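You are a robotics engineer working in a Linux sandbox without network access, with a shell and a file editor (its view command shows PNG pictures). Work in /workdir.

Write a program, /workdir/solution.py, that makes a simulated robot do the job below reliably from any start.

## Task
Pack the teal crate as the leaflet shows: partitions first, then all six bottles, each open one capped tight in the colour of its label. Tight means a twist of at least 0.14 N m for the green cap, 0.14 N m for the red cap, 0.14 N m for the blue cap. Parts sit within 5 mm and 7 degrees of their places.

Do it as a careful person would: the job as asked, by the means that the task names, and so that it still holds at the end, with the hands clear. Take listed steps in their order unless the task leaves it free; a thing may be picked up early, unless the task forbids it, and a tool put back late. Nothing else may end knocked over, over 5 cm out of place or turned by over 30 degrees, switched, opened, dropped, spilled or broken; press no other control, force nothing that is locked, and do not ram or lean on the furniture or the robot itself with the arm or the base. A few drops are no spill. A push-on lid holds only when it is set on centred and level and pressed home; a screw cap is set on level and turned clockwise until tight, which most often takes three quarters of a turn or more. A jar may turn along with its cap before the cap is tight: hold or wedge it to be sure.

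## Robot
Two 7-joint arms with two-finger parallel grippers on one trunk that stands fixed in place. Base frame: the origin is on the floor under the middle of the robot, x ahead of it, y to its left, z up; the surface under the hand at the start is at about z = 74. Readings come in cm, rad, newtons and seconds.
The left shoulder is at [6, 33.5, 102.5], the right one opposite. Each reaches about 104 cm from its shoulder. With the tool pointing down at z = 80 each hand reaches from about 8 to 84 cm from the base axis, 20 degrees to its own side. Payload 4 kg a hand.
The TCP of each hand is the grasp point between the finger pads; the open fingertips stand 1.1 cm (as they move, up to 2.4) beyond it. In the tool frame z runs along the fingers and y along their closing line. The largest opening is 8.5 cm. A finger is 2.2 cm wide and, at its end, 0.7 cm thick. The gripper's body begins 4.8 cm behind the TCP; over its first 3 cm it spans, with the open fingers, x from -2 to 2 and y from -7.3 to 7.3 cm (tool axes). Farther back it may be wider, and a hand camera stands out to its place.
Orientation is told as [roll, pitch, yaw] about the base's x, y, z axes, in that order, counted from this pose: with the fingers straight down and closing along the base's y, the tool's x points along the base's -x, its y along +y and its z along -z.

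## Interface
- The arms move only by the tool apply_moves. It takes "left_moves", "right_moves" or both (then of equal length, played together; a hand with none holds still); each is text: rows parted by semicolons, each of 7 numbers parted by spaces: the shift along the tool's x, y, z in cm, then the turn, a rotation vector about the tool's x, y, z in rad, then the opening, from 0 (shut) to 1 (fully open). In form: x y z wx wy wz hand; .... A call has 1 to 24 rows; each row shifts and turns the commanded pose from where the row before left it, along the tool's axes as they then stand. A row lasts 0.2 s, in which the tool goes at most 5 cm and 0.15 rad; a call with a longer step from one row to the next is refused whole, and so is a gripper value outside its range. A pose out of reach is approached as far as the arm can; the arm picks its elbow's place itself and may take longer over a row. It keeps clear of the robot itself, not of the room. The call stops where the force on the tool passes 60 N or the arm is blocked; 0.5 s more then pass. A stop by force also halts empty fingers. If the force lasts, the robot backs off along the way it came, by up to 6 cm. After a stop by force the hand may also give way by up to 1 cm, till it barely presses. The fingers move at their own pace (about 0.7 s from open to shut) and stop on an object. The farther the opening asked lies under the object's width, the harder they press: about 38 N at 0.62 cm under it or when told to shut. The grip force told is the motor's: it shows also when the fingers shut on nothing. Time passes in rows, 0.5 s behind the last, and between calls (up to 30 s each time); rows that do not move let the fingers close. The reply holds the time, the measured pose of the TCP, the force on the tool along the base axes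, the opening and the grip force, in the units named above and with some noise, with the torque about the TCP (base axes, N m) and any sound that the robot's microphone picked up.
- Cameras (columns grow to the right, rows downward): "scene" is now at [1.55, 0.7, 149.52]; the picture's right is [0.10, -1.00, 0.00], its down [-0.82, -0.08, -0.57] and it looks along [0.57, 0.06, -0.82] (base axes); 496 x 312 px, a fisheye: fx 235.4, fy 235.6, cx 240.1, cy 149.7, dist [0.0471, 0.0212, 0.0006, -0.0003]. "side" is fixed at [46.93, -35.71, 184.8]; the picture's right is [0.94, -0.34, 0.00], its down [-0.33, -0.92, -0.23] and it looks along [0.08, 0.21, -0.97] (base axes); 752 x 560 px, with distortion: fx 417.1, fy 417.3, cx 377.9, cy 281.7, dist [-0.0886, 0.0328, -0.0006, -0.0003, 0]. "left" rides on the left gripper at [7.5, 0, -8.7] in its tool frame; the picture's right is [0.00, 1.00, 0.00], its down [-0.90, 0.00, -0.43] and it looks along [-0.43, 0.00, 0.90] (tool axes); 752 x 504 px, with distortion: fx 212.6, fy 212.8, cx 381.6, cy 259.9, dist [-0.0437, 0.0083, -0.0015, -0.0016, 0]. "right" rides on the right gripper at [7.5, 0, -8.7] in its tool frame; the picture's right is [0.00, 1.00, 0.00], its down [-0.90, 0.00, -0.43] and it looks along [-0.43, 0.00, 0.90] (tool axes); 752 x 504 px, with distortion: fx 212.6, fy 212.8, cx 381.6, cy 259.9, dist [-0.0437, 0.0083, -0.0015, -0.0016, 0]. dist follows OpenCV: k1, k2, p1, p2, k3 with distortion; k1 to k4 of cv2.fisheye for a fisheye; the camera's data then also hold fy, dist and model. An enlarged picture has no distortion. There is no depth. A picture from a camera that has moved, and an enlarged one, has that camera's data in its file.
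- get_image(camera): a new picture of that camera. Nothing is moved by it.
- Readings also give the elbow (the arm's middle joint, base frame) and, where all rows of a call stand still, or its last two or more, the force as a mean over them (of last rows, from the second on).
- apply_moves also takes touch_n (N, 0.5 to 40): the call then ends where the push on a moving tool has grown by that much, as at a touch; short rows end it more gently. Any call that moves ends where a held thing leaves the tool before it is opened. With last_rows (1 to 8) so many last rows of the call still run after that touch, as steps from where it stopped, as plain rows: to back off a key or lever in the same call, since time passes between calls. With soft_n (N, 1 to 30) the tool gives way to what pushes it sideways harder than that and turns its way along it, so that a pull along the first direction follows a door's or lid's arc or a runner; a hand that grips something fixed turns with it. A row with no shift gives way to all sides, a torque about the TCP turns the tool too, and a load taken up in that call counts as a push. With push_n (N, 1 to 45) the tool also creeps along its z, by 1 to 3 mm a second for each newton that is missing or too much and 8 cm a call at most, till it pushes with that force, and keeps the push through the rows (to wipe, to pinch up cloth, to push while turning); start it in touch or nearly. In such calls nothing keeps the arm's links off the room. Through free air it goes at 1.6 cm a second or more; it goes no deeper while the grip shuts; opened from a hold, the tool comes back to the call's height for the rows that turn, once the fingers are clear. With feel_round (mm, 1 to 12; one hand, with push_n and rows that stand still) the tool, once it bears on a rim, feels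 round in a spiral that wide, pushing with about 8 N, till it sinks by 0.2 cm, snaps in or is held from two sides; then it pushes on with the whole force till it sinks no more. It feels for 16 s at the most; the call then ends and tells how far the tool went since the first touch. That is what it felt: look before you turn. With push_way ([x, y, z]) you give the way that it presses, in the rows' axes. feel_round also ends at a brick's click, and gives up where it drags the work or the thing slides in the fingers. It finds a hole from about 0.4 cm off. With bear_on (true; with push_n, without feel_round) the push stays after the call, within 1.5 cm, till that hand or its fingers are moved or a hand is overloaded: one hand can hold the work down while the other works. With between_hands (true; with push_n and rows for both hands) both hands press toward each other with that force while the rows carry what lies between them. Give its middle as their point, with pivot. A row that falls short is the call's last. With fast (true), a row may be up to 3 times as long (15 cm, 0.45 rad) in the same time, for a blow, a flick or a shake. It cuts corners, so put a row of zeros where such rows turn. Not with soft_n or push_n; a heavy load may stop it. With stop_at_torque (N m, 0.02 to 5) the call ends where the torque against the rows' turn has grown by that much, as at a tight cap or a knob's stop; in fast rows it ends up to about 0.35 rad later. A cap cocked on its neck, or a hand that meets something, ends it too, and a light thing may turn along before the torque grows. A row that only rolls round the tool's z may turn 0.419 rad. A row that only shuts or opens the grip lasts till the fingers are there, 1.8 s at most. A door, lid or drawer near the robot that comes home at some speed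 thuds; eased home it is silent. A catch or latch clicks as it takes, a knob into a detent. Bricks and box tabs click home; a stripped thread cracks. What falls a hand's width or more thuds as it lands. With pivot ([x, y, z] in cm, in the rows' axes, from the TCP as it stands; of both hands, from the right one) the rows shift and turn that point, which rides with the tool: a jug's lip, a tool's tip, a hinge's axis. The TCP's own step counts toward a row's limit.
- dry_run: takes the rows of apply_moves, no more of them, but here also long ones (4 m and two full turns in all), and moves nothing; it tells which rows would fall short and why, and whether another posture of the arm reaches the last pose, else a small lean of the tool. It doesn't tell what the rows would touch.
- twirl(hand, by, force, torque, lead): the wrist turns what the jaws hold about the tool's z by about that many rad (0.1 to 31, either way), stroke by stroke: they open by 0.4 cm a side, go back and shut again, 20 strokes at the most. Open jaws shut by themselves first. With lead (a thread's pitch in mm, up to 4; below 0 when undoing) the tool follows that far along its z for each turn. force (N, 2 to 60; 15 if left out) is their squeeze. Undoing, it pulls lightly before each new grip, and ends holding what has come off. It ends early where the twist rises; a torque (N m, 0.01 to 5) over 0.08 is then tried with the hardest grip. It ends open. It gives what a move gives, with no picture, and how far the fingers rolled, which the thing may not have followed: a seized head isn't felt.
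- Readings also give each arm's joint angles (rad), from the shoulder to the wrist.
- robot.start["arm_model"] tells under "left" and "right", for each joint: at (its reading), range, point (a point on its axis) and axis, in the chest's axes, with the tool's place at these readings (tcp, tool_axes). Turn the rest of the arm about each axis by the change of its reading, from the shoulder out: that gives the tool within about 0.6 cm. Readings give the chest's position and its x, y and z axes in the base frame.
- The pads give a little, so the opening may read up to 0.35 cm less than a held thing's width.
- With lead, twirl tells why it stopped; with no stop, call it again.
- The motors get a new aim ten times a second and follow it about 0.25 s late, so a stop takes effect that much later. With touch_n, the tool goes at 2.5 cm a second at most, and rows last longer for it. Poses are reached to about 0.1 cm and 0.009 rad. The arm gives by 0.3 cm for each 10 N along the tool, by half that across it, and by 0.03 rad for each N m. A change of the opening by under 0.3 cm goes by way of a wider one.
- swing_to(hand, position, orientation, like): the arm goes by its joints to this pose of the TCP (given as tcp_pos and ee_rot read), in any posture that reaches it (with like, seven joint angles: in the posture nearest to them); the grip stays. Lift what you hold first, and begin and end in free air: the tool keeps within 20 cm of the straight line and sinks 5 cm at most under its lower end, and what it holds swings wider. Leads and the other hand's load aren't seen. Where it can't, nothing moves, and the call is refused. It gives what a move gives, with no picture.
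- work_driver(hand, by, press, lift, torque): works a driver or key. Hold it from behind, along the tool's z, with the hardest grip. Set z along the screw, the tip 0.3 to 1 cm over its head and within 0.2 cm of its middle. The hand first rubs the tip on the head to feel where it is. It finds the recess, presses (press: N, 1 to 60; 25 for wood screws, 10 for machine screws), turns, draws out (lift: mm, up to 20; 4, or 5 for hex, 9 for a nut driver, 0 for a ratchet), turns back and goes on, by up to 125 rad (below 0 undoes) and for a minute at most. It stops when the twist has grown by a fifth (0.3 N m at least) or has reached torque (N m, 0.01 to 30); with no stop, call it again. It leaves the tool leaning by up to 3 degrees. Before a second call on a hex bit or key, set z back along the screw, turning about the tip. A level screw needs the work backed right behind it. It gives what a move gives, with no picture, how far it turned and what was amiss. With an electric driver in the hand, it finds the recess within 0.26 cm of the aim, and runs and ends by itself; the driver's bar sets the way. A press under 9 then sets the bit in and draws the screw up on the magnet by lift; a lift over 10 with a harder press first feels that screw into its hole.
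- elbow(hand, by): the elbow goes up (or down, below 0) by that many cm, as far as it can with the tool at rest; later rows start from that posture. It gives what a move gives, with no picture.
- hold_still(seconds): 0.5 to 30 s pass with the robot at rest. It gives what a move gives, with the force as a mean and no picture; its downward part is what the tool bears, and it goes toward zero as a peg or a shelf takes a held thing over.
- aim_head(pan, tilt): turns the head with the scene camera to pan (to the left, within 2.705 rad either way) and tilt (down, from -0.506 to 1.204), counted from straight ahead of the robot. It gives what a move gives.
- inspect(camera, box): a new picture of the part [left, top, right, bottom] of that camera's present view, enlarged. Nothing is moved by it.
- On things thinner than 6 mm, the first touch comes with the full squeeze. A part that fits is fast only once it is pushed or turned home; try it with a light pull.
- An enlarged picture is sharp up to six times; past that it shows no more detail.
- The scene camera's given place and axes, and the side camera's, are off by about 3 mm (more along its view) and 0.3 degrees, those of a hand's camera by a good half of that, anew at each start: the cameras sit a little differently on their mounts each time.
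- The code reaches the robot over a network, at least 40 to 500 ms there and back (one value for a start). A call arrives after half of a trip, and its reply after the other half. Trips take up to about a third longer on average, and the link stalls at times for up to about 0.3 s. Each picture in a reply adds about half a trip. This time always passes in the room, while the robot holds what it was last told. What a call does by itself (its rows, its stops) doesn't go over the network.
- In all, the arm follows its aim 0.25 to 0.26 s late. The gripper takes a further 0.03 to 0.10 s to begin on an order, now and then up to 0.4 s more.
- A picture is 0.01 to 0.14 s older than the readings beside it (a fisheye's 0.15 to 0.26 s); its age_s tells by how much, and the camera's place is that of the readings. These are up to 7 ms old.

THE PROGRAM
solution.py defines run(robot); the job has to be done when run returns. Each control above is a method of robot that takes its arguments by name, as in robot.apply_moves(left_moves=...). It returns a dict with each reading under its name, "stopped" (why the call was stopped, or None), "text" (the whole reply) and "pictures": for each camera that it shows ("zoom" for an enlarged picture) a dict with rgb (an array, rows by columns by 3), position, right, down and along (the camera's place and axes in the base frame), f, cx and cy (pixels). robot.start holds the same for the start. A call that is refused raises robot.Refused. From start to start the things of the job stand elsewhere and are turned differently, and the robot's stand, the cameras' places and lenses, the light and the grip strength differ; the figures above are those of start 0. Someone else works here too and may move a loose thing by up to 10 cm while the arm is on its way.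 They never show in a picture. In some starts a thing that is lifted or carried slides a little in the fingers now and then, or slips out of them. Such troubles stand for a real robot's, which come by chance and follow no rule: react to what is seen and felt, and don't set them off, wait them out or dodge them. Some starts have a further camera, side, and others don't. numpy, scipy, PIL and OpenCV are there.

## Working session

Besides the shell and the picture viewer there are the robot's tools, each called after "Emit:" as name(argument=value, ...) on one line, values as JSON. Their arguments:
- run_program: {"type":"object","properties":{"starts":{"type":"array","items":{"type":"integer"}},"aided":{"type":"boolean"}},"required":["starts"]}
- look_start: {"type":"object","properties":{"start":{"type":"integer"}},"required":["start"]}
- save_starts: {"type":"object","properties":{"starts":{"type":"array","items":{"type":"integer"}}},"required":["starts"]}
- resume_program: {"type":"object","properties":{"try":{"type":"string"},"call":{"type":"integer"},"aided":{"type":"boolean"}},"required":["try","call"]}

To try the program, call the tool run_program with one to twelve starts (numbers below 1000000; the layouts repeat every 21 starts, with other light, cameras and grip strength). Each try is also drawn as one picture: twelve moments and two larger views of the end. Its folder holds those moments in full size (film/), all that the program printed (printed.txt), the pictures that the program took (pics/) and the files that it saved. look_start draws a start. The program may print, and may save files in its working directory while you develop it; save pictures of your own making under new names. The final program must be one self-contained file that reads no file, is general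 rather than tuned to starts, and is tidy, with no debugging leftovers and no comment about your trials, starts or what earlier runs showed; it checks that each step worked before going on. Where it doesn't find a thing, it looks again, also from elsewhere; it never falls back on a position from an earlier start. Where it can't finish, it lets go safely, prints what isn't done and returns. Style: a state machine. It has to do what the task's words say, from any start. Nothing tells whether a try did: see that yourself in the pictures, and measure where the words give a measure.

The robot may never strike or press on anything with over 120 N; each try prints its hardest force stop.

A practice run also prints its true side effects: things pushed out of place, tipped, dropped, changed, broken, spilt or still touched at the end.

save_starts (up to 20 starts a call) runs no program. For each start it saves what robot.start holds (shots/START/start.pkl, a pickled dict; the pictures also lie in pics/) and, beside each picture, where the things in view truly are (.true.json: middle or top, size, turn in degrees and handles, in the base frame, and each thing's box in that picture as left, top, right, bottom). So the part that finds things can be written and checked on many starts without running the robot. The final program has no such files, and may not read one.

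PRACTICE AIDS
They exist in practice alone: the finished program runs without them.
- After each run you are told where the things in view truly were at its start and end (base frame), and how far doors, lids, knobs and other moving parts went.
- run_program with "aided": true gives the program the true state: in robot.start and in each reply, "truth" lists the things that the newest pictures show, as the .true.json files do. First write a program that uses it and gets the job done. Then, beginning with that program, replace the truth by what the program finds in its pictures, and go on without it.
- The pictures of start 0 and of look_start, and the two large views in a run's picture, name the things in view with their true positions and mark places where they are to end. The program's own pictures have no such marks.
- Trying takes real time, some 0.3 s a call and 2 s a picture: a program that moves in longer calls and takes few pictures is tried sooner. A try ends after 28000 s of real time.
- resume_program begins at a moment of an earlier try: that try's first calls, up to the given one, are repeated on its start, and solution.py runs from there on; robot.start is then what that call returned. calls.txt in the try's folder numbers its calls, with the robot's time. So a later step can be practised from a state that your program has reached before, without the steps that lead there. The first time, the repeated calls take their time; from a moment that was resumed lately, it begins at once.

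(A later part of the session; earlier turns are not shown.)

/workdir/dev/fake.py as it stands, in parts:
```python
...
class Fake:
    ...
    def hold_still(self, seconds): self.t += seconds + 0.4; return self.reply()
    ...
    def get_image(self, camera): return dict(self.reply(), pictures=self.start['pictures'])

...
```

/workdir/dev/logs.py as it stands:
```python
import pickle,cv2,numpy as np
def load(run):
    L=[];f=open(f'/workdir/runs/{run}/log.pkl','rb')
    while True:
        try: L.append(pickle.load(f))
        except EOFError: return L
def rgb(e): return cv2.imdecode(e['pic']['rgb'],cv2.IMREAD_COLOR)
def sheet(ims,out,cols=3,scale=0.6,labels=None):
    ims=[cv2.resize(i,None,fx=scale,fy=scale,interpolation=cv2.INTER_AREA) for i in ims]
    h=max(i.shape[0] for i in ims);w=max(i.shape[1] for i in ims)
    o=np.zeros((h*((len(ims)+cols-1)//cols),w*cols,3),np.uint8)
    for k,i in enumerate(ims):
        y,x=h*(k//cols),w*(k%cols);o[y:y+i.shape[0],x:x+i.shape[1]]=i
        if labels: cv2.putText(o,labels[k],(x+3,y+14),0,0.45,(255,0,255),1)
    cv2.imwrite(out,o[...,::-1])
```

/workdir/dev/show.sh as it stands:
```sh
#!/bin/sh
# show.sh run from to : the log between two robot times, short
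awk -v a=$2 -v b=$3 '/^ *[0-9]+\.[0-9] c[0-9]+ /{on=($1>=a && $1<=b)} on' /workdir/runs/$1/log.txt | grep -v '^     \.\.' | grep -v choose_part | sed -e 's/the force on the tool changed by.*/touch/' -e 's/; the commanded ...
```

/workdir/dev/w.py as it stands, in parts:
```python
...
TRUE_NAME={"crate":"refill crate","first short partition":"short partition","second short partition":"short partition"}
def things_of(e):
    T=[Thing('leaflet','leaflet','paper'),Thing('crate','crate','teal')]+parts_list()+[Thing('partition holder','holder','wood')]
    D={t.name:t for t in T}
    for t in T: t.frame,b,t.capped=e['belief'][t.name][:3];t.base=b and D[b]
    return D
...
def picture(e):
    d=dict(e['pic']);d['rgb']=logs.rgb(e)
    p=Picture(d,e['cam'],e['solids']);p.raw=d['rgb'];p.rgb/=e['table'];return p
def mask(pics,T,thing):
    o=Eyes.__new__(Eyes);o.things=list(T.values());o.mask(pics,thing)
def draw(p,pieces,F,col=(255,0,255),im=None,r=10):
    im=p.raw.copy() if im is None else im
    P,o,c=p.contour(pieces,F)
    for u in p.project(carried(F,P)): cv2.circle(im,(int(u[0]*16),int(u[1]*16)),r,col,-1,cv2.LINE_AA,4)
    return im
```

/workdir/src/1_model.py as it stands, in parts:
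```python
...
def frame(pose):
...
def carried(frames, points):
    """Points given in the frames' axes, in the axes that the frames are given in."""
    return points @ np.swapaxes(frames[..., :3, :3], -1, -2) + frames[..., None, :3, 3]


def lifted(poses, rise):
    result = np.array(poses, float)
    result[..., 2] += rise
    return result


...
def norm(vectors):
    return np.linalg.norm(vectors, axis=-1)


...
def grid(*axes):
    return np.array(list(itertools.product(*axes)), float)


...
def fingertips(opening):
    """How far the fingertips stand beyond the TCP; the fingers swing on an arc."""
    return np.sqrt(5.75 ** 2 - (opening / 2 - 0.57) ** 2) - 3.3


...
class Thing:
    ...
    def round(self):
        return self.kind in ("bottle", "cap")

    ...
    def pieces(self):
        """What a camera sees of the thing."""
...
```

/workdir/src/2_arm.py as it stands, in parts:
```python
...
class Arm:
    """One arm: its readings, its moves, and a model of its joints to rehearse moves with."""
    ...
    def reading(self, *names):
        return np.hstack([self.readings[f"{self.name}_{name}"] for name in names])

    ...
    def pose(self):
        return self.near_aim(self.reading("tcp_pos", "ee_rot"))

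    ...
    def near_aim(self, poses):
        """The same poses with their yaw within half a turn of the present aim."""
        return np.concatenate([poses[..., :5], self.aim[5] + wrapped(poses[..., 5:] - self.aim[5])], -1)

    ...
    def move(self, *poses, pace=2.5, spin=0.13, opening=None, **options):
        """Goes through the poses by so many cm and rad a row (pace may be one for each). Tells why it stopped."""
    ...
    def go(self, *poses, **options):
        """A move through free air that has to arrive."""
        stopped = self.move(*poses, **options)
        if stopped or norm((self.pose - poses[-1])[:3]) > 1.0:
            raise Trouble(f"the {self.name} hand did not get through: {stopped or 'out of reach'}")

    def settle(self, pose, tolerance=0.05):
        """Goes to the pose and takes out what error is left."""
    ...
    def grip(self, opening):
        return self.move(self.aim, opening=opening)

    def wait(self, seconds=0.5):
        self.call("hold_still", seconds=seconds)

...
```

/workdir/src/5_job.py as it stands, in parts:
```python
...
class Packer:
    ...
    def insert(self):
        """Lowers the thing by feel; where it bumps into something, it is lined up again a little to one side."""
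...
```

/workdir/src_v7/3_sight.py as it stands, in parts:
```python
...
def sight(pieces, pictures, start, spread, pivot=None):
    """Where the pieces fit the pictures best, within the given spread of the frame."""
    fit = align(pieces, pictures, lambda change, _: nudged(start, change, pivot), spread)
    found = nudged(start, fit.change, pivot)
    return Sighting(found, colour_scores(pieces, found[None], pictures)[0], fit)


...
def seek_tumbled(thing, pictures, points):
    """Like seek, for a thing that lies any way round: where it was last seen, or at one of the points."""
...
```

Emit:
resume_program(try="027_start190", call=210, aided=true)

```text
start 190: the program crashed; ended at 463 s after 1 calls; force stops 0; side effects: partition short is still touched; picture: runs/028_start190/film.png
truly, at the start (base frame, cm): refill crate middle [55.7, 3.5, 77.4], turned -172.0 degrees; long partition middle [69.0, 28.9, 77.6], turned -78.0 degrees; short partition middle [61.2, 29.3, 77.6], turned -78.0 degrees; short partition middle [65.7, 26.2, 77.6], turned -78.0 degrees; ketchup bottle middle [47.7, 44.5, 81.2], turned -157.0 degrees; fish sauce bottle middle [47.9, 30.7, 81.2], turned 75.0 degrees; chilli sauce bottle middle [60.3, 48.7, 81.2], turned 154.0 degrees; vinegar bottle middle [56.8, -8.7, 81.0], turned -159.0 degrees; soy sauce bottle middle [54.6, -25.4, 81.0], turned 105.0 degrees; cooking oil bottle middle [49.3, -15.2, 81.0], turned 79.0 degrees; green cap middle [66.7, -8.0, 74.8], turned -23.0 degrees; red cap middle [74.4, -12.3, 74.8], turned -42.0 degrees; blue cap middle [73.0, -29.2, 74.8], turned 132.0 degrees; partition holder middle [65.3, 28.1, 75.0], turned -78.0 degrees
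truly, at the end (base frame, cm): refill crate middle [55.8, 3.7, 77.4], turned -172.0 degrees; long partition middle [55.9, 3.7, 77.5], turned 8.0 degrees; short partition middle [50.8, 16.7, 74.1], turned -80.0 degrees; short partition middle [65.8, 26.2, 77.6], turned -78.0 degrees; ketchup bottle middle [47.7, 44.5, 81.2], turned -157.0 degrees; fish sauce bottle middle [47.9, 30.7, 81.2], turned 75.0 degrees; chilli sauce bottle middle [60.3, 48.7, 81.2], turned 154.0 degrees; vinegar bottle middle [56.8, -8.7, 81.0], turned -159.0 degrees; soy sauce bottle middle [54.6, -25.4, 81.0], turned 105.0 degrees; cooking oil bottle middle [49.3, -15.2, 81.0], turned 79.0 degrees; green cap middle [66.7, -8.0, 74.8], turned -23.0 degrees; red cap middle [74.4, -12.3, 74.8], turned -42.0 degrees; blue cap middle [73.0, -29.2, 74.8], turned 132.0 degrees; partition holder middle [65.3, 28.1, 75.0], turned -78.0 degrees; leaflet middle [90.7, 0.4, 87.3], turned -86.0 degrees
Traceback (most recent call last):
  File "solution.py", line 10, in run
    look("before")
    ~~~~^^^^^^^^^^
  File "solution.py", line 6, in look
    r = robot.get_image(camera="left"); p = np.array(r["left_tcp_pos"]); R = Rotation.from_euler("xyz", r["left_ee_rot"]).as_matrix()
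                                                     ~^^^^^^^^^^^^^^^^
KeyError: 'left_tcp_pos'
```

```bash
cd /workdir && cat > dev/x_squeeze.py <<'EOF'

import pickle
def run(robot):
    st = pickle.load(open("/workdir/runs/027_start190/start.pkl", "rb")); st.update({k: v for k, v in robot.hold_still(seconds=0.5).items() if k != "pictures"})
    arm = Arm(robot, "left", st); arm.opening = arm.width
    def plate():
        r = robot.get_image(camera="left")
        return min([t for t in r["truth"] if t["name"] == "short partition"], key=lambda t: norm(t["centre"] - arm.pose[:3]))
    def look(tag):
        t = plate(); print(tag, arm.readings["time_s"], carried(np.linalg.inv(frame(arm.pose)), np.array([t["centre"]]))[0].round(2), t["tilt"], arm.width, arm.reading("gripper_force"), arm.reading("ft_force"))
    arm.go(lifted(arm.aim, 8))
    for w in (5.9, 5.75, 0):
        t = plate(); yaw = np.radians(t["yaw"])
        low = arm.near_aim(np.array([t["centre"][0] + 2.7 * np.cos(yaw), t["centre"][1] + 2.7 * np.sin(yaw), 74.15 - 0.3 + fingertips(5.85), 0, 0, yaw]))
        if abs(low[5] - arm.aim[5]) > np.pi / 2: low[5] -= np.pi * np.sign(low[5] - arm.aim[5])
        arm.go(lifted(low, 4), opening=7.25); arm.move(low, pace=0.35, touch_n=4); arm.settle(low); look("before")
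        arm.grip(w); look(f"shut {w}")
        arm.go(lifted(low, 12), pace=0.8); look("up")
        arm.go(lifted(low, 12) + (0, 0, 0, 0.7, 0, 0)); look("tilt")
        for k in range(3):
            arm.wait(15); look("hold")
        arm.go(lifted(low, 12)); arm.go(lifted(low, 0.4), pace=0.8); arm.grip(7.25); arm.go(lifted(low, 8))
EOF
cat src/1_model.py src/2_arm.py dev/x_squeeze.py > solution.py
```

```text
(no output)
```

Emit:
resume_program(try="027_start190", call=210, aided=true)

```text
start 190: the program ran to its end; ended at 689 s after 79 calls; force stops 0; side effects: none; picture: runs/029_start190/film.png
truly, at the start (base frame, cm): refill crate middle [55.7, 3.5, 77.4], turned -172.0 degrees; long partition middle [69.0, 28.9, 77.6], turned -78.0 degrees; short partition middle [61.2, 29.3, 77.6], turned -78.0 degrees; short partition middle [65.7, 26.2, 77.6], turned -78.0 degrees; ketchup bottle middle [47.7, 44.5, 81.2], turned -157.0 degrees; fish sauce bottle middle [47.9, 30.7, 81.2], turned 75.0 degrees; chilli sauce bottle middle [60.3, 48.7, 81.2], turned 154.0 degrees; vinegar bottle middle [56.8, -8.7, 81.0], turned -159.0 degrees; soy sauce bottle middle [54.6, -25.4, 81.0], turned 105.0 degrees; cooking oil bottle middle [49.3, -15.2, 81.0], turned 79.0 degrees; green cap middle [66.7, -8.0, 74.8], turned -23.0 degrees; red cap middle [74.4, -12.3, 74.8], turned -42.0 degrees; blue cap middle [73.0, -29.2, 74.8], turned 132.0 degrees; partition holder middle [65.3, 28.1, 75.0], turned -78.0 degrees
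truly, at the end (base frame, cm): refill crate middle [55.8, 3.7, 77.4], turned -172.0 degrees; long partition middle [55.9, 3.7, 77.5], turned 8.0 degrees; short partition middle [51.1, 16.0, 74.1], turned -79.0 degrees; short partition middle [65.8, 26.2, 77.6], turned -78.0 degrees; ketchup bottle middle [47.7, 44.5, 81.2], turned -157.0 degrees; fish sauce bottle middle [47.9, 30.7, 81.2], turned 75.0 degrees; chilli sauce bottle middle [60.3, 48.7, 81.2], turned 154.0 degrees; vinegar bottle middle [56.8, -8.7, 81.0], turned -159.0 degrees; soy sauce bottle middle [54.6, -25.4, 81.0], turned 105.0 degrees; cooking oil bottle middle [49.3, -15.2, 81.0], turned 79.0 degrees; green cap middle [66.7, -8.0, 74.8], turned -23.0 degrees; red cap middle [74.4, -12.3, 74.8], turned -42.0 degrees; blue cap middle [73.0, -29.2, 74.8], turned 132.0 degrees; partition holder middle [65.3, 28.1, 75.0], turned -78.0 degrees; leaflet middle [90.7, 0.4, 87.3], turned -86.0 degrees
before 476.8 [-2.65  0.06 -1.68] 90 7.25 [0.] [-0.2  0.2  0.3]
shut 5.9 478.2 [-2.74  0.02 -1.8 ] 90 6.0 [1.4] [-1.3 -0.7  2.4]
up 482.3 [-2.66  0.07 -1.7 ] 90 6.0 [1.1] [-0.2  0.4 -0.7]
tilt 484.4 [-2.76  0.08 -1.82] 130 6.0 [1.1] [-0.8 -0.7  0.9]
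hold 500.4 [-2.67 -0.03 -1.74] 130 6.0 [1.4] [ 0.4 -0.7 -0.1]
hold 516.4 [-2.67 -0.03 -1.74] 130 6.0 [1.1] [0.  0.6 0.2]
hold 532.3 [-2.67 -0.03 -1.74] 130 6.0 [0.8] [ 0.5  1.8 -0.4]
before 552.2 [-2.78  0.05 -1.74] 90 7.33 [0.1] [-0.7  0.   1.1]
shut 5.75 553.9 [-2.8   0.04 -1.69] 90 6.01 [4.4] [-0.6 -0.7  1.4]
up 558.1 [-2.87  0.01 -1.81] 90 6.01 [4.5] [-0.6  0.8 -0.5]
tilt 560.2 [-2.81 -0.03 -1.72] 130 6.01 [4.3] [ 0.7 -0.7  0.3]
hold 576.1 [-2.82 -0.02 -1.71] 130 6.01 [4.8] [0.1 0.  0.5]
hold 592.1 [-2.82 -0.02 -1.71] 130 6.01 [4.4] [-0.2  0.  -0.4]
hold 608.0 [-2.82 -0.02 -1.71] 130 6.01 [4.7] [ 0.1  0.1 -0.6]
before 624.8 [-2.69 -0.03 -1.76] 90 7.3 [0.1] [ 0.8  0.  -0.5]
shut 0 626.9 [-2.69 -0.04 -1.71] 90 5.99 [20.3] [ 0.1 -0.6  0.7]
up 631.0 [-2.73  0.03 -1.75] 90 5.99 [19.8] [ 0.1 -0.3  0. ]
tilt 633.2 [-2.72 -0.   -1.72] 130 5.99 [19.5] [ 1.4  0.3 -0.4]
hold 649.1 [-2.71  0.04 -1.75] 130 5.99 [20.1] [-1.  -0.1 -0.2]
hold 665.0 [-2.71  0.04 -1.75] 130 5.99 [18.9] [ 0.  -0.2  0.4]
hold 681.0 [-2.71  0.04 -1.75] 130 5.99 [20.2] [-0.4 -0.1  0.3]
```

```bash
cd /workdir && for d in runs/02[23467]_*; do [ -f $d/log.txt ] && awk -v d=$d '/^ *[0-9]+\.[0-9] c[0-9]+ /{st=$0; if($3=="lift"||$3=="lift_fallen"){n++;t0=$1}} /DROP/{dr=NR} /left the tool/{if(NR-dr>3||!dr) print substr(d,6), "lift#" n, "at", t0, "|", st, "|", substr($0,9,50)}' $d/log.txt; done | sed 's/ real [0-9]*//; s/  */ /g' | cut -c1-170
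```

```text
023_start132 lift#2 at 277.0 | 277.0 c103 lift_fallen [long partition] | 104 stopped in row 13 (left hand): the held thing
023_start132 lift#2 at 277.0 | 277.0 c103 lift_fallen [long partition] | LE the left hand did not get through: stopped in r
023_start132 lift#4 at 510.8 | 510.8 c199 lift_fallen [long partition] | 200 stopped in row 11 (left hand): the held thing
023_start132 lift#4 at 510.8 | 510.8 c199 lift_fallen [long partition] | LE the left hand did not get through: stopped in r
026_start176 lift#3 at 382.6 | 466.0 c190 grasp [first short partition] | 197 stopped in row 1 (left hand): the held thing 
026_start177 lift#2 at 354.3 | 354.3 c118 lift_fallen [long partition] | 120 stopped in row 1 (left hand): the held thing 
026_start177 lift#12 at 1283.7 | 1299.2 c591 carry [vinegar bottle] | 595 stopped in row 10 (right hand): the held thin
026_start177 lift#12 at 1283.7 | 1299.2 c591 carry [vinegar bottle] | LE the right hand did not get through: stopped in 
027_start176 lift#2 at 462.4 | 468.7 c162 hand_over [long partition] | 166 stopped (left hand): the held thing left the 
027_start190 lift#4 at 467.6 | 473.8 c213 hand_over [first short partition] | 225 stopped in row 1 (left hand): the held thing 
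027_start191 lift#6 at 758.1 | 765.0 c283 hand_over [second short partition] | 287 stopped (left hand): the held thing left the 
```

```bash
cd /workdir && sh dev/show.sh 027_start176 455 470 | cut -c1-200;  sh dev/show.sh 027_start191 745 770 | cut -c1-200; sed -n 158,167p runs/027_start176/calls.txt; sed -n 280,288p runs/027_start191/calls.txt; sh dev/show.sh 026_start177 340 360;  sh dev/show.sh 023_start132 260 280
```

```text
 462.4 c160 lift_fallen [long partition] real 732
 468.7 c162 hand_over [long partition] real 738
 refused swing_to it found no way there; nothing moved [ 0.11 0.78 -0.43 0.59 0.34 1.45 1.81] [ 0.3 0.05 0.32 1.63 -0.7 1.28 -2.25] [ 46.49 14.2 117.53]
 refused swing_to it found no way there; nothing moved [ 0.11 0.78 -0.43 0.59 0.34 1.45 1.81] [ 0.21 0.4 -0.05 1.1 -0.18 1.36 -0.22] [ 59.15 13.63 114.26]
 stop: 166 stopped (left hand): the held thing left the tool
 sound: ['heard: thud']
 TROUBLE the left arm did not end its swing
 758.1 c281 lift_fallen [second short partition] real 1155
 765.0 c283 hand_over [second short partition] real 1162
 refused swing_to it found no way there; nothing moved [ 0.44 0.7 0.33 0.66 -0.23 1.69 -1.7 ] [ 0.44 0.17 0.46 2.02 1.59 -1.25 1.36] [ 46.91 2.57 117.97]
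 refused swing_to it found no way there; nothing moved [ 0.44 0.7 0.33 0.66 -0.23 1.69 -1.7 ] [ 0.44 0.44 0.39 1.34 0.68 0.22 -0.17] [ 82.64 26.9 125.5 ]
 refused swing_to it found no way there; nothing moved [ 0.41 0.43 0.35 1.33 0.72 0.23 -0.2 ] [ 0.44 0.17 0.46 2.02 1.59 -1.25 1.36] [ 46.91 2.57 117.97]
 refused swing_to it found no way there; nothing moved [ 0.41 0.43 0.35 1.33 0.72 0.23 -0.2 ] [ 0.43 0.3 0.41 1.68 1.15 -0.51 0.58] [ 73.79 13.54 124.77]
 stop: 287 stopped (left hand): the held thing left the tool
 sound: ['heard: thud, thud']
 TROUBLE the left arm did not end its swing
158 459.4 s apply_moves
159 460.5 s hold_still
160 462.4 s apply_moves
161 466.6 s apply_moves
162 468.7 s apply_moves
163 470.1 s apply_moves
164 474.3 s swing_to
165 478.2 s swing_to
166 483.3 s swing_to
167 484.8 s apply_moves
280 756.1 s hold_still
281 758.1 s apply_moves
282 762.7 s apply_moves
283 765.0 s apply_moves
284 766.8 s apply_moves
285 772.0 s swing_to
286 776.5 s swing_to
287 779.6 s swing_to
288 781.4 s apply_moves
 354.3 c118 lift_fallen [long partition] real 526
 sound: ['heard: thud']
 stop: 120 stopped in row 1 (left hand): the held thing left the tool
 move stopped off [ 0.09 0.05 -13.19 -0.16 -0.13 -0.03] F [-0.5 -0.1 -0.9] T [-0.03 0. -0.01] w 0.02
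 TROUBLE it slipped out of the fingers
 266.8 c96 grasp [long partition] real 399
 see#45 long partition: ok 0.86=0.97*0.89 n104 [60.81 -4.14 78.67 -2.64] t34 err [-0.03 -0.01 -0.03] yaw -0.0 TILT 33
 move done off [ 0.07 -0. -0.06 0. -0. -0. ] F [ 0.5 0.2 -0.3] T [-0.02 0.01 -0.01] w 1.74
 take left w 0.29 for 0.3 F [0.7 0.4 0.8]
 277.0 c103 lift_fallen [long partition] real 410
 stop: 104 stopped in row 13 (left hand): the held thing left the tool
 move stopped off [ 0.04 0.12 -1.71 0. -0. 0. ] F [-0.6 0.8 1. ] T [-0.01 -0.03 -0.07] w 0.02
 TROUBLE the left hand did not get through: stopped in row 13 (left hand): the held thing left the tool
```

```bash
cd /workdir && cat dev/mk_fallen.py dev/b_fallen.py; sh dev/show.sh 027_start189 800 900 | grep -v "bottle\|cap\|leaflet" | head -24; sh dev/show.sh 027_start192 150 260 | grep -v "bottle\|cap\|leaflet" | head -24
```

```text
import sys,re;sys.path.insert(0,'/workdir/dev')
from w import *
out=[]
for d in sorted(glob.glob('/workdir/runs/020_*')):
    run=os.path.basename(d);L=logs.load(run);G=collections.OrderedDict()
    for e in L:
        if e['tag'].startswith('fallen'): G.setdefault(e['name'],[]).append(e)
    txt=open(d+'/log.txt').read()
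    for name,g in G.items():
        far=[e for e in g if e['tag']=='fallen_far'][:4];near=[e for e in g if e['tag']=='fallen_near'][:-2]
        m=re.search(r'DROP '+name+r' from \[(.*?)\].*?LIES (\{.*?\}) fresh',txt,re.S)
        if not m or not near: continue
        u=eval(m[2]);c=[t for t in near[-1]['seen'] if t['name']==u['name']];u=min(c,key=lambda t:norm(np.subtract(t['centre'],u['centre'])))
        out.append(dict(run=run,name=name,far=far,near=near,true=u,start=np.array(m[1].split(),float)))
pickle.dump(out,open('/workdir/tmp/fallen.pkl','wb'))
for kind in ('partition','bottle','cap'):
    S=[(k,c) for k,c in enumerate(out) if c['name'].endswith(kind)]
    logs.sheet([cv2.resize(logs.rgb(c['near'][0]),(300,200)) for k,c in S],f'/workdir/tmp/f_{kind}.png',6,1.0,[f"{k} {c['name'][:5]} h{c['start'][2]-74:.0f} z{c['true']['centre'][2]-74:.1f} t{c['true']['tilt']}" for k,c in S])
print(len(out),out[0]['true'])
import sys;sys.path.insert(0,'/workdir/dev')
from w import *
E=pickle.load(open('/workdir/tmp/fallen.pkl','rb'))
kind=sys.argv[1];part=int(sys.argv[2]);R={}
S=[(k,c) for k,c in enumerate(E) if c['name'].endswith(kind)]
if kind=='partition': S=[(k,c) for k,c in S if k in (0,9,10,16,17,18,24,26,32,42,49,51,58,59)]
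for k,c in S[part::2]:
    e=c['near'][0];T=things_of(e);th=T[c['name']];th.frame=th.base=None;u=c['true']
    if k in (17,42): u=max([t for t in e['seen'] if t['name']==u['name']],key=lambda t:t['tilt'])
    if kind=='partition':
        others=[t for t in e['seen'] if t['name'].endswith('partition') and norm(np.subtract(t['centre'],u['centre']))>0.5]
        for o in T.values():
            if o.kind=='plate' and o is not th:
                t=next(t for t in others if t['name']==TRUE_NAME.get(o.name,o.name));others.remove(t);o.base=None
                o.frame=at(*t['centre'],yaw=np.radians(t['yaw']))@at(roll=np.radians(t['tilt'])*(t['tilt']>60))@at(z=-3)
    far=[picture(x) for x in c['far']];near=[picture(x) for x in c['near']];mask(far+near,T,th);t0=time.process_time()
    pts=grid(*(np.arange(*s,1.3) for s in WORKSPACE),TABLE+np.arange(0.4,11,1.3))
    a=seek_tumbled(th,far,pts);mid=lambda F:carried(F,np.array([[0,0,th.height/2]]))[0];t1=time.process_time()
    r=3 if th.kind=='cap' else 7
    m=mid(a.frame) if norm(mid(a.frame)-u['centre'])<4 else np.array(u['centre'])
    b=seek_tumbled(th,near,m+grid(*[np.linspace(-r,r,17)]*3))
    tilt=lambda F:np.degrees(np.arccos(np.clip(F[2,2],-1,1)))
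    un=[unevenness(near,carried(F,th.plain_patch())) for F in (b.frame,b.frame@at(z=th.height,roll=np.pi))] if th.kind!='bottle' else [0,0]
    print(f"{k:2d} {th.name[:5]} z{u['centre'][2]-74:4.1f} tilt {u['tilt']:3d} | far {a.score:.2f}={a.colour:.2f}*{a.fit.quality:.2f} err {norm(mid(a.frame)-u['centre']):4.1f} t {tilt(a.frame):3.0f} | near {b.score:.2f}={b.colour:.2f}*{b.fit.quality:.2f} err {norm(mid(b.frame)-u['centre']):4.2f} t {tilt(b.frame):3.0f} un {un[0]:.2f} {un[1]:.2f} cpu {t1-t0:.0f}+{time.process_time()-t1:.0f}",flush=True)
    R[k]=(a.frame,b.frame)
pickle.dump(R,open(f'/workdir/tmp/b_fallen_{kind}{part}.pkl','wb'))
 837.2 c341 recover [first short partition] real 1343
 see#152 crate: ok 0.59=0.74*0.80 n308 [55.74 -3.05 74. -0.69] t0 err [-0.06 -0.05 0. ] yaw 0.4
 see#152 partition holder: ok 0.60=0.73*0.82 n117 [72.44 18.2 74. -1.26] t0 err [-0.16 -0.1 0. ] yaw -0.4 (old)
 845.8 c348 find_partitions [first short partition] real 1374
 see#153 partition holder: ok 0.63=0.89*0.70 n116 [72.55 18.22 74. -1.25] t0 err [-0.05 -0.08 0. ] yaw 0.3
 see#154 first short partition: NO 0.02=0.22*0.09 n96 [71.16 19.59 74.6 -1.25] t0 err [3.06 0.69 0. ] yaw 0.5 TILT 6
 866.4 c352 find_fallen [first short partition] real 1392
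 see#158 first short partition: NO 0.20=0.86*0.23 n83 [76.74 53.44 86.45 -0.01] t113 err [ 8.7 37.3 7.68] yaw 71.5 TILT 6
 see#159 first short partition: NO 0.14=0.83*0.16 n64 [78.31 59.4 83.04 3.14] t88 err [10.2 37.51 5.52] yaw 71.9 TILT 6
 see#160 first short partition: NO 0.23=0.85*0.28 n17 [80.11 29.41 89.9 -0.48] t164 err [12.74 10.92 9.42] yaw 44.5 TILT 6
 see#161 first short partition: NO 0.18=0.74*0.24 n57 [90.01 58.66 80.94 -1.53] t96 err [22.79 36.91 3.04] yaw -15.9 TILT 6
 see#162 first short partition: NO 0.17=0.70*0.24 n48 [91.36 53.28 78.28 -1.65] t85 err [21.69 36.93 0.94] yaw -22.3 TILT 6
 see#163 first short partition: NO 0.21=0.62*0.34 n38 [82.86 27.49 90.75 0.38] t131 err [14.22 11.37 9.87] yaw -82.1 TILT 21
 see#164 first short partition: NO 0.23=0.71*0.32 n19 [95.12 18.76 80.74 -1.02] t111 err [24.99 6.97 0.78] yaw 17.7 TILT 21
 see#165 first short partition: NO 0.21=0.67*0.32 n41 [83.62 25.43 89.98 -0.14] t32 err [11.85 11.48 13.62] yaw 67.8 TILT 21
 see#166 first short partition: NO 0.19=0.60*0.32 n17 [71.39 9.68 80.42 -3.11] t93 err [ 0.33 -2.02 1.38] yaw 78.1 TILT 21
 TROUBLE it is nowhere to be seen
 150.0 c58 carry [long partition] real 263
 DROP long partition at [70.42 7.97 83.11] carry
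 TROUBLE dropped on purpose
 155.8 c62 recover [long partition] real 275
 see#30 crate: ok 0.61=0.80*0.76 n232 [ 67.5 -11.46 74. -2.93] t0 err [-0. 0.04 0. ] yaw -0.2
 see#30 partition holder: ok 0.45=0.58*0.78 n94 [69.56 14.98 74. -1.55] t0 err [-0.04 0.18 0. ] yaw 0.2 (old)
 167.9 c71 find_partitions [long partition] real 314
 see#31 partition holder: ok 0.60=0.90*0.67 n144 [69.62 14.83 74. -1.54] t0 err [0.02 0.03 0. ] yaw 0.6
 see#32 long partition: NO 0.01=0.03*0.19 n96 [73.17 13.53 74.6 -1.54] t0 err [ 2.17 0.93 -0.9 ] yaw 0.6 TILT 36
 188.4 c75 find_fallen [long partition] real 332
 see#36 long partition: NO 0.16=0.76*0.21 n117 [78.76 56.1 85.63 -3.14] t87 err [ 7.77 40.51 7.3 ] yaw 89.2 TILT 36
 see#37 long partition: NO 0.14=0.72*0.20 n79 [77.99 49.98 82.82 2.66] t101 err [ 4.88 39.44 3.75] yaw 61.4 TILT 36
 see#38 long partition: NO 0.29=0.94*0.31 n32 [66.77 45.44 79.12 3.09] t88 err [-4.4 29.85 0.73] yaw 85.8 TILT 36
 see#39 long partition: NO 0.32=0.90*0.36 n83 [55.21 62.19 90.33 0.02] t90 err [-15.72 46.59 11.83] yaw -89.8 TILT 36
 see#40 long partition: ok 0.41=0.86*0.47 n77 [50.62 61.57 89.24 0.03] t69 err [-20.15 46.18 11.81] yaw -89.1 TILT 36
 see#43 long partition: ok 0.46=0.91*0.51 n125 [60.21 67.7 94.95 -0.11] t88 err [-10.7 52.11 16.58] yaw 82.8 TILT 36
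 244.3 c98 approach [long partition] real 437
 RESCUE [60.3 64.71 95.08] tilt 88 cost 7.6 pick left w0.3 lean 32 at [-4.12 0. 5.22] land right at [2.28 0. 5.98] (array([ 53.68, -1.92, 114.61, 0.6 , -0.35, 4.43]), arr
```

```bash
cd /workdir && cat > dev/t6.py <<'EOF'
import sys;sys.path.insert(0,'/workdir/dev')
from w import *
ims=[]
for run,ix in (('027_start189',[135,136]),('027_start189',[153,154]),('027_start189',[171,172]),('027_start189',[137,138,139,140]),('027_start192',[31,32]),('027_start192',[52,53]),('027_start192',[72,73]),('027_start192',[33,34,35,36]),('027_start168',[31,32])):
    L=logs.load(run);e=L[ix[-1]];T=things_of(e);th=T[e['name']];th.base=None;th.frame=None
    u=max([t for t in e['seen'] if t['name']==TRUE_NAME.get(th.name,th.name)],key=lambda t:t['centre'][2])
    P=[picture(L[i]) for i in ix];mask(P,T,th)
    S=[sight(th.pieces(),P,F,0.1*np.array([1,1,1,.25,.25,.25]),F@at(z=3)) for sg in (1,-1) for F in [at(*u['centre'],yaw=np.radians(u['yaw']))@at(roll=sg*np.radians(u['tilt']))@at(z=-3)]]
    s=max(S,key=lambda s:s.score)
    hp=T['partition holder'].position+(0,0,4)
    b=seek_tumbled(th,P,hp+grid(*[np.linspace(-1,1,17)]*3)*9)
    print(run,ix,u['centre'],u['tilt'],f"true {s.score:.2f}={s.colour:.2f}*{s.fit.quality:.2f} n{s.fit.points} | seek {b.score:.2f}={b.colour:.2f}*{b.fit.quality:.2f} n{b.fit.points} err {norm((b.frame@at(z=3))[:3,3]-u['centre']):.1f}",flush=True)
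    p=P[-1] if len(ix)==2 else P[1];im=draw(p,th.pieces(),s.frame,r=24);im=draw(p,th.pieces(),b.frame,(0,255,255),im,r=14);im[p.unclear]//=2;ims.append(cv2.resize(im,(500,335)))
logs.sheet(ims,'tmp/a.png',3,1.0,['']*len(ims))
EOF
python dev/t6.py
```

```text
027_start189 [135, 136] [70.3, 14.6, 78.9] 21 true 0.38=0.69*0.54 n202 | seek 0.46=0.79*0.58 n174 err 2.7
027_start189 [153, 154] [70.3, 14.6, 78.9] 21 true 0.36=0.63*0.57 n186 | seek 0.52=0.78*0.66 n98 err 2.4
027_start189 [171, 172] [70.3, 14.6, 78.9] 21 true 0.51=0.72*0.71 n130 | seek 0.51=0.72*0.70 n130 err 0.2
027_start189 [137, 138, 139, 140] [70.3, 14.6, 78.9] 21 true 0.17=0.45*0.37 n27 | seek 0.21=0.68*0.31 n30 err 2.5
027_start192 [31, 32] [71.0, 12.6, 78.5] 36 true 0.52=0.87*0.60 n225 | seek 0.52=0.87*0.60 n225 err 0.1
027_start192 [52, 53] [71.0, 12.6, 78.5] 36 true 0.43=0.76*0.57 n234 | seek 0.35=0.72*0.49 n188 err 2.7
027_start192 [72, 73] [71.0, 12.6, 78.5] 36 true 0.72=0.86*0.83 n157 | seek 0.53=0.78*0.68 n146 err 6.6
027_start192 [33, 34, 35, 36] [71.0, 12.6, 78.5] 36 true 0.07=0.32*0.21 n40 | seek 0.08=0.50*0.16 n70 err 16.5
027_start168 [31, 32] [75.5, 20.2, 77.6] 0 true 0.60=0.78*0.77 n105 | seek 0.69=0.96*0.72 n128 err 0.8
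```

View /workdir/tmp/a.png

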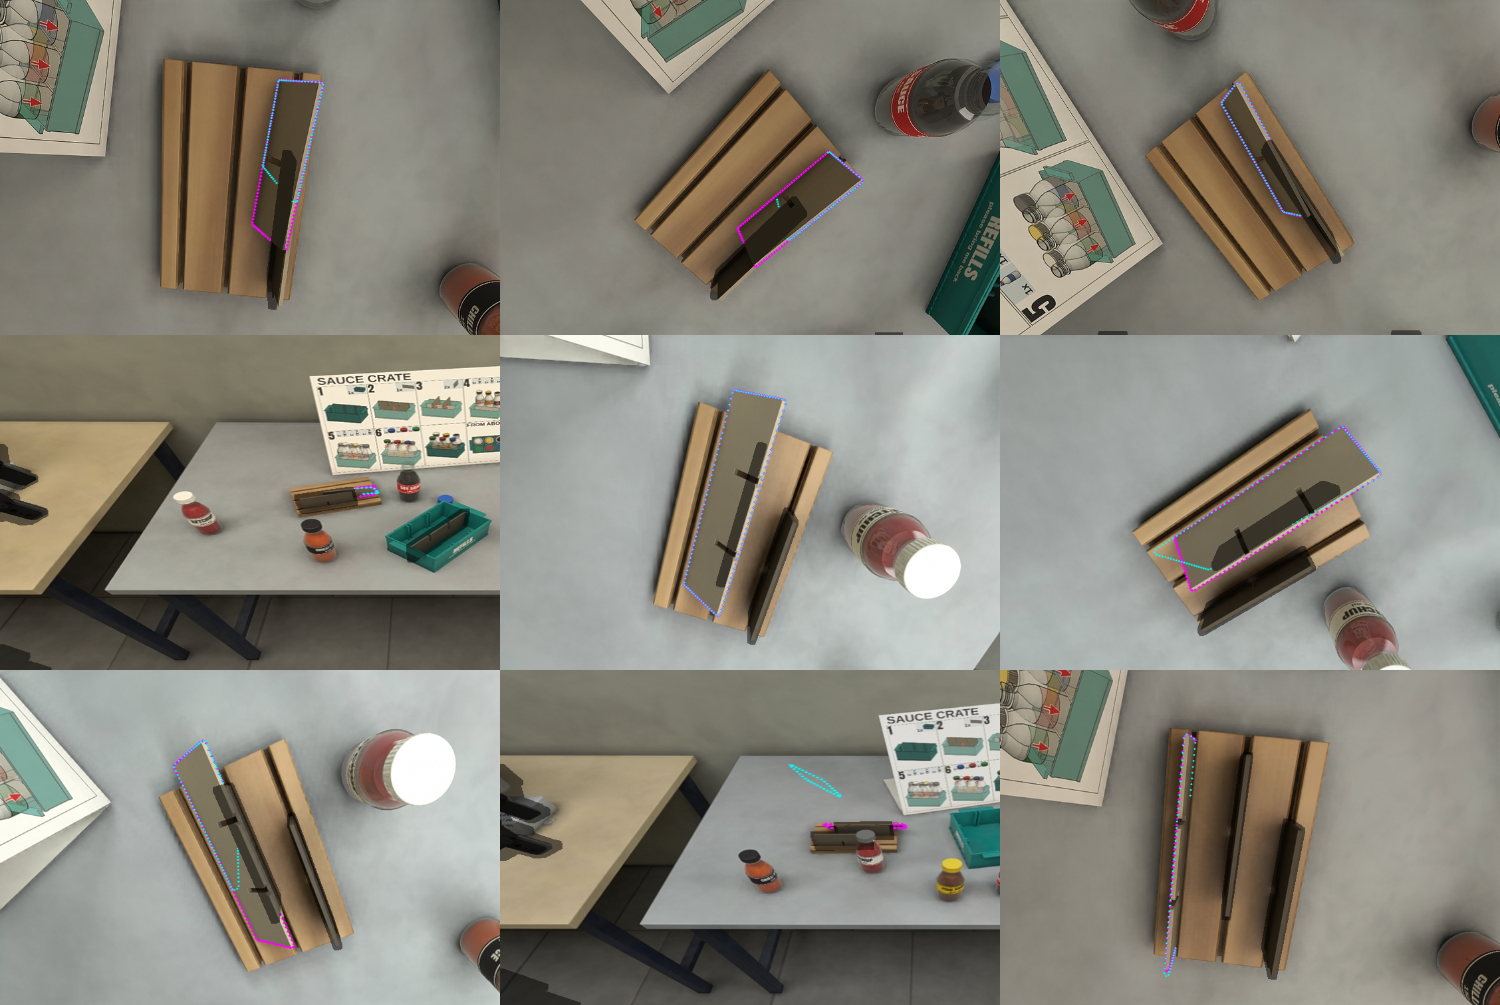

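```bash
cd /workdir && ls && ls src dev runs && wc -l src/* && cat build.sh
```

```text
build.sh
dev
pics
runs
shots
solution.py
src
src_aided_v1
src_v2
src_v3
src_v4
src_v5
src_v6
src_v7
start0
tmp
truth.py
dev:
aided_eyes.py
b_close.py
b_close2.py
b_fallen.py
b_rescue.py
b_shove.py
b_survey.py
base0.py
callpics.py
collect.py
colstat.py
d1.py
dims.py
dims2.py
drop.py
drop_data.py
drop_modes.py
drop_plates.py
drop_real.py
fake.py
inh.py
kin_test.py
logs.py
mk_close.py
mk_fallen.py
mk_survey.py
mont.py
moves.py
rect.py
resc.sh
s1.py
s2.py
s3.py
sheet.py
show.sh
sub.py
t2.py
t3.py
t4.py
t5.py
t6.py
t_kin.py
t_plan.py
tags.py
twists.py
two.sh
v1.py
v10.py
v2.py
v3.py
v4.py
v5.py
v6.py
v7.py
v8.py
v9.py
vis.py
w.py
watch.py
x_squeeze.py
x_swing.py

runs:
002_start0
003_start3
004_start0
005_start0
006_start0
007_start7
008_start7
009_start7
010_start7
011_start7
012_start7
013_start7
014_start0
015_start0
015_start1
015_start2
017_start21
017_start22
017_start23
017_start24
017_start25
017_start26
017_start27
017_start28
017_start29
017_start30
017_start31
018_start0
018_start1
018_start3
018_start4
019_start63
019_start64
019_start65
019_start66
019_start67
019_start68
019_start69
019_start70
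019_start71
019_start72
019_start73
020_start84
020_start85
020_start86
020_start87
020_start88
020_start89
020_start90
020_start91
021_start105
021_start106
021_start107
021_start108
021_start109
021_start110
021_start111
021_start112
021_start113
021_start114
021_start115
022_start111
023_start126
023_start127
023_start128
023_start129
023_start130
023_start131
023_start132
023_start133
023_start134
023_start135
023_start136
024_start135
025_start147
025_start148
025_start149
025_start150
025_start151
025_start152
025_start153
025_start154
025_start155
025_start156
025_start157
026_start168
026_start169
026_start170
026_start171
026_start172
026_start173
026_start174
026_start175
026_start176
026_start177
026_start178
027_start168
027_start170
027_start172
027_start176
027_start189
027_start190
027_start191
027_start192
027_start193
027_start194
027_start195
027_start196
028_start190
029_start190

src:
1_model.py
2_arm.py
3_sight.py
3b_eyes.py
4_plan.py
4b_rescue.py
5_job.py
   368 src/1_model.py
   248 src/2_arm.py
   315 src/3_sight.py
   230 src/3b_eyes.py
   310 src/4_plan.py
   198 src/4b_rescue.py
   572 src/5_job.py
  2241 total
#!/bin/sh
# ./build.sh [dev files...]
cd /workdir && cat src/1_model.py src/2_arm.py src/3_sight.py src/3b_eyes.py src/4_plan.py src/4b_rescue.py src/5_job.py "$@" > solution.py && python -c "import ast;ast.parse(open('solution.py').read())" && wc -l solution.py
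```

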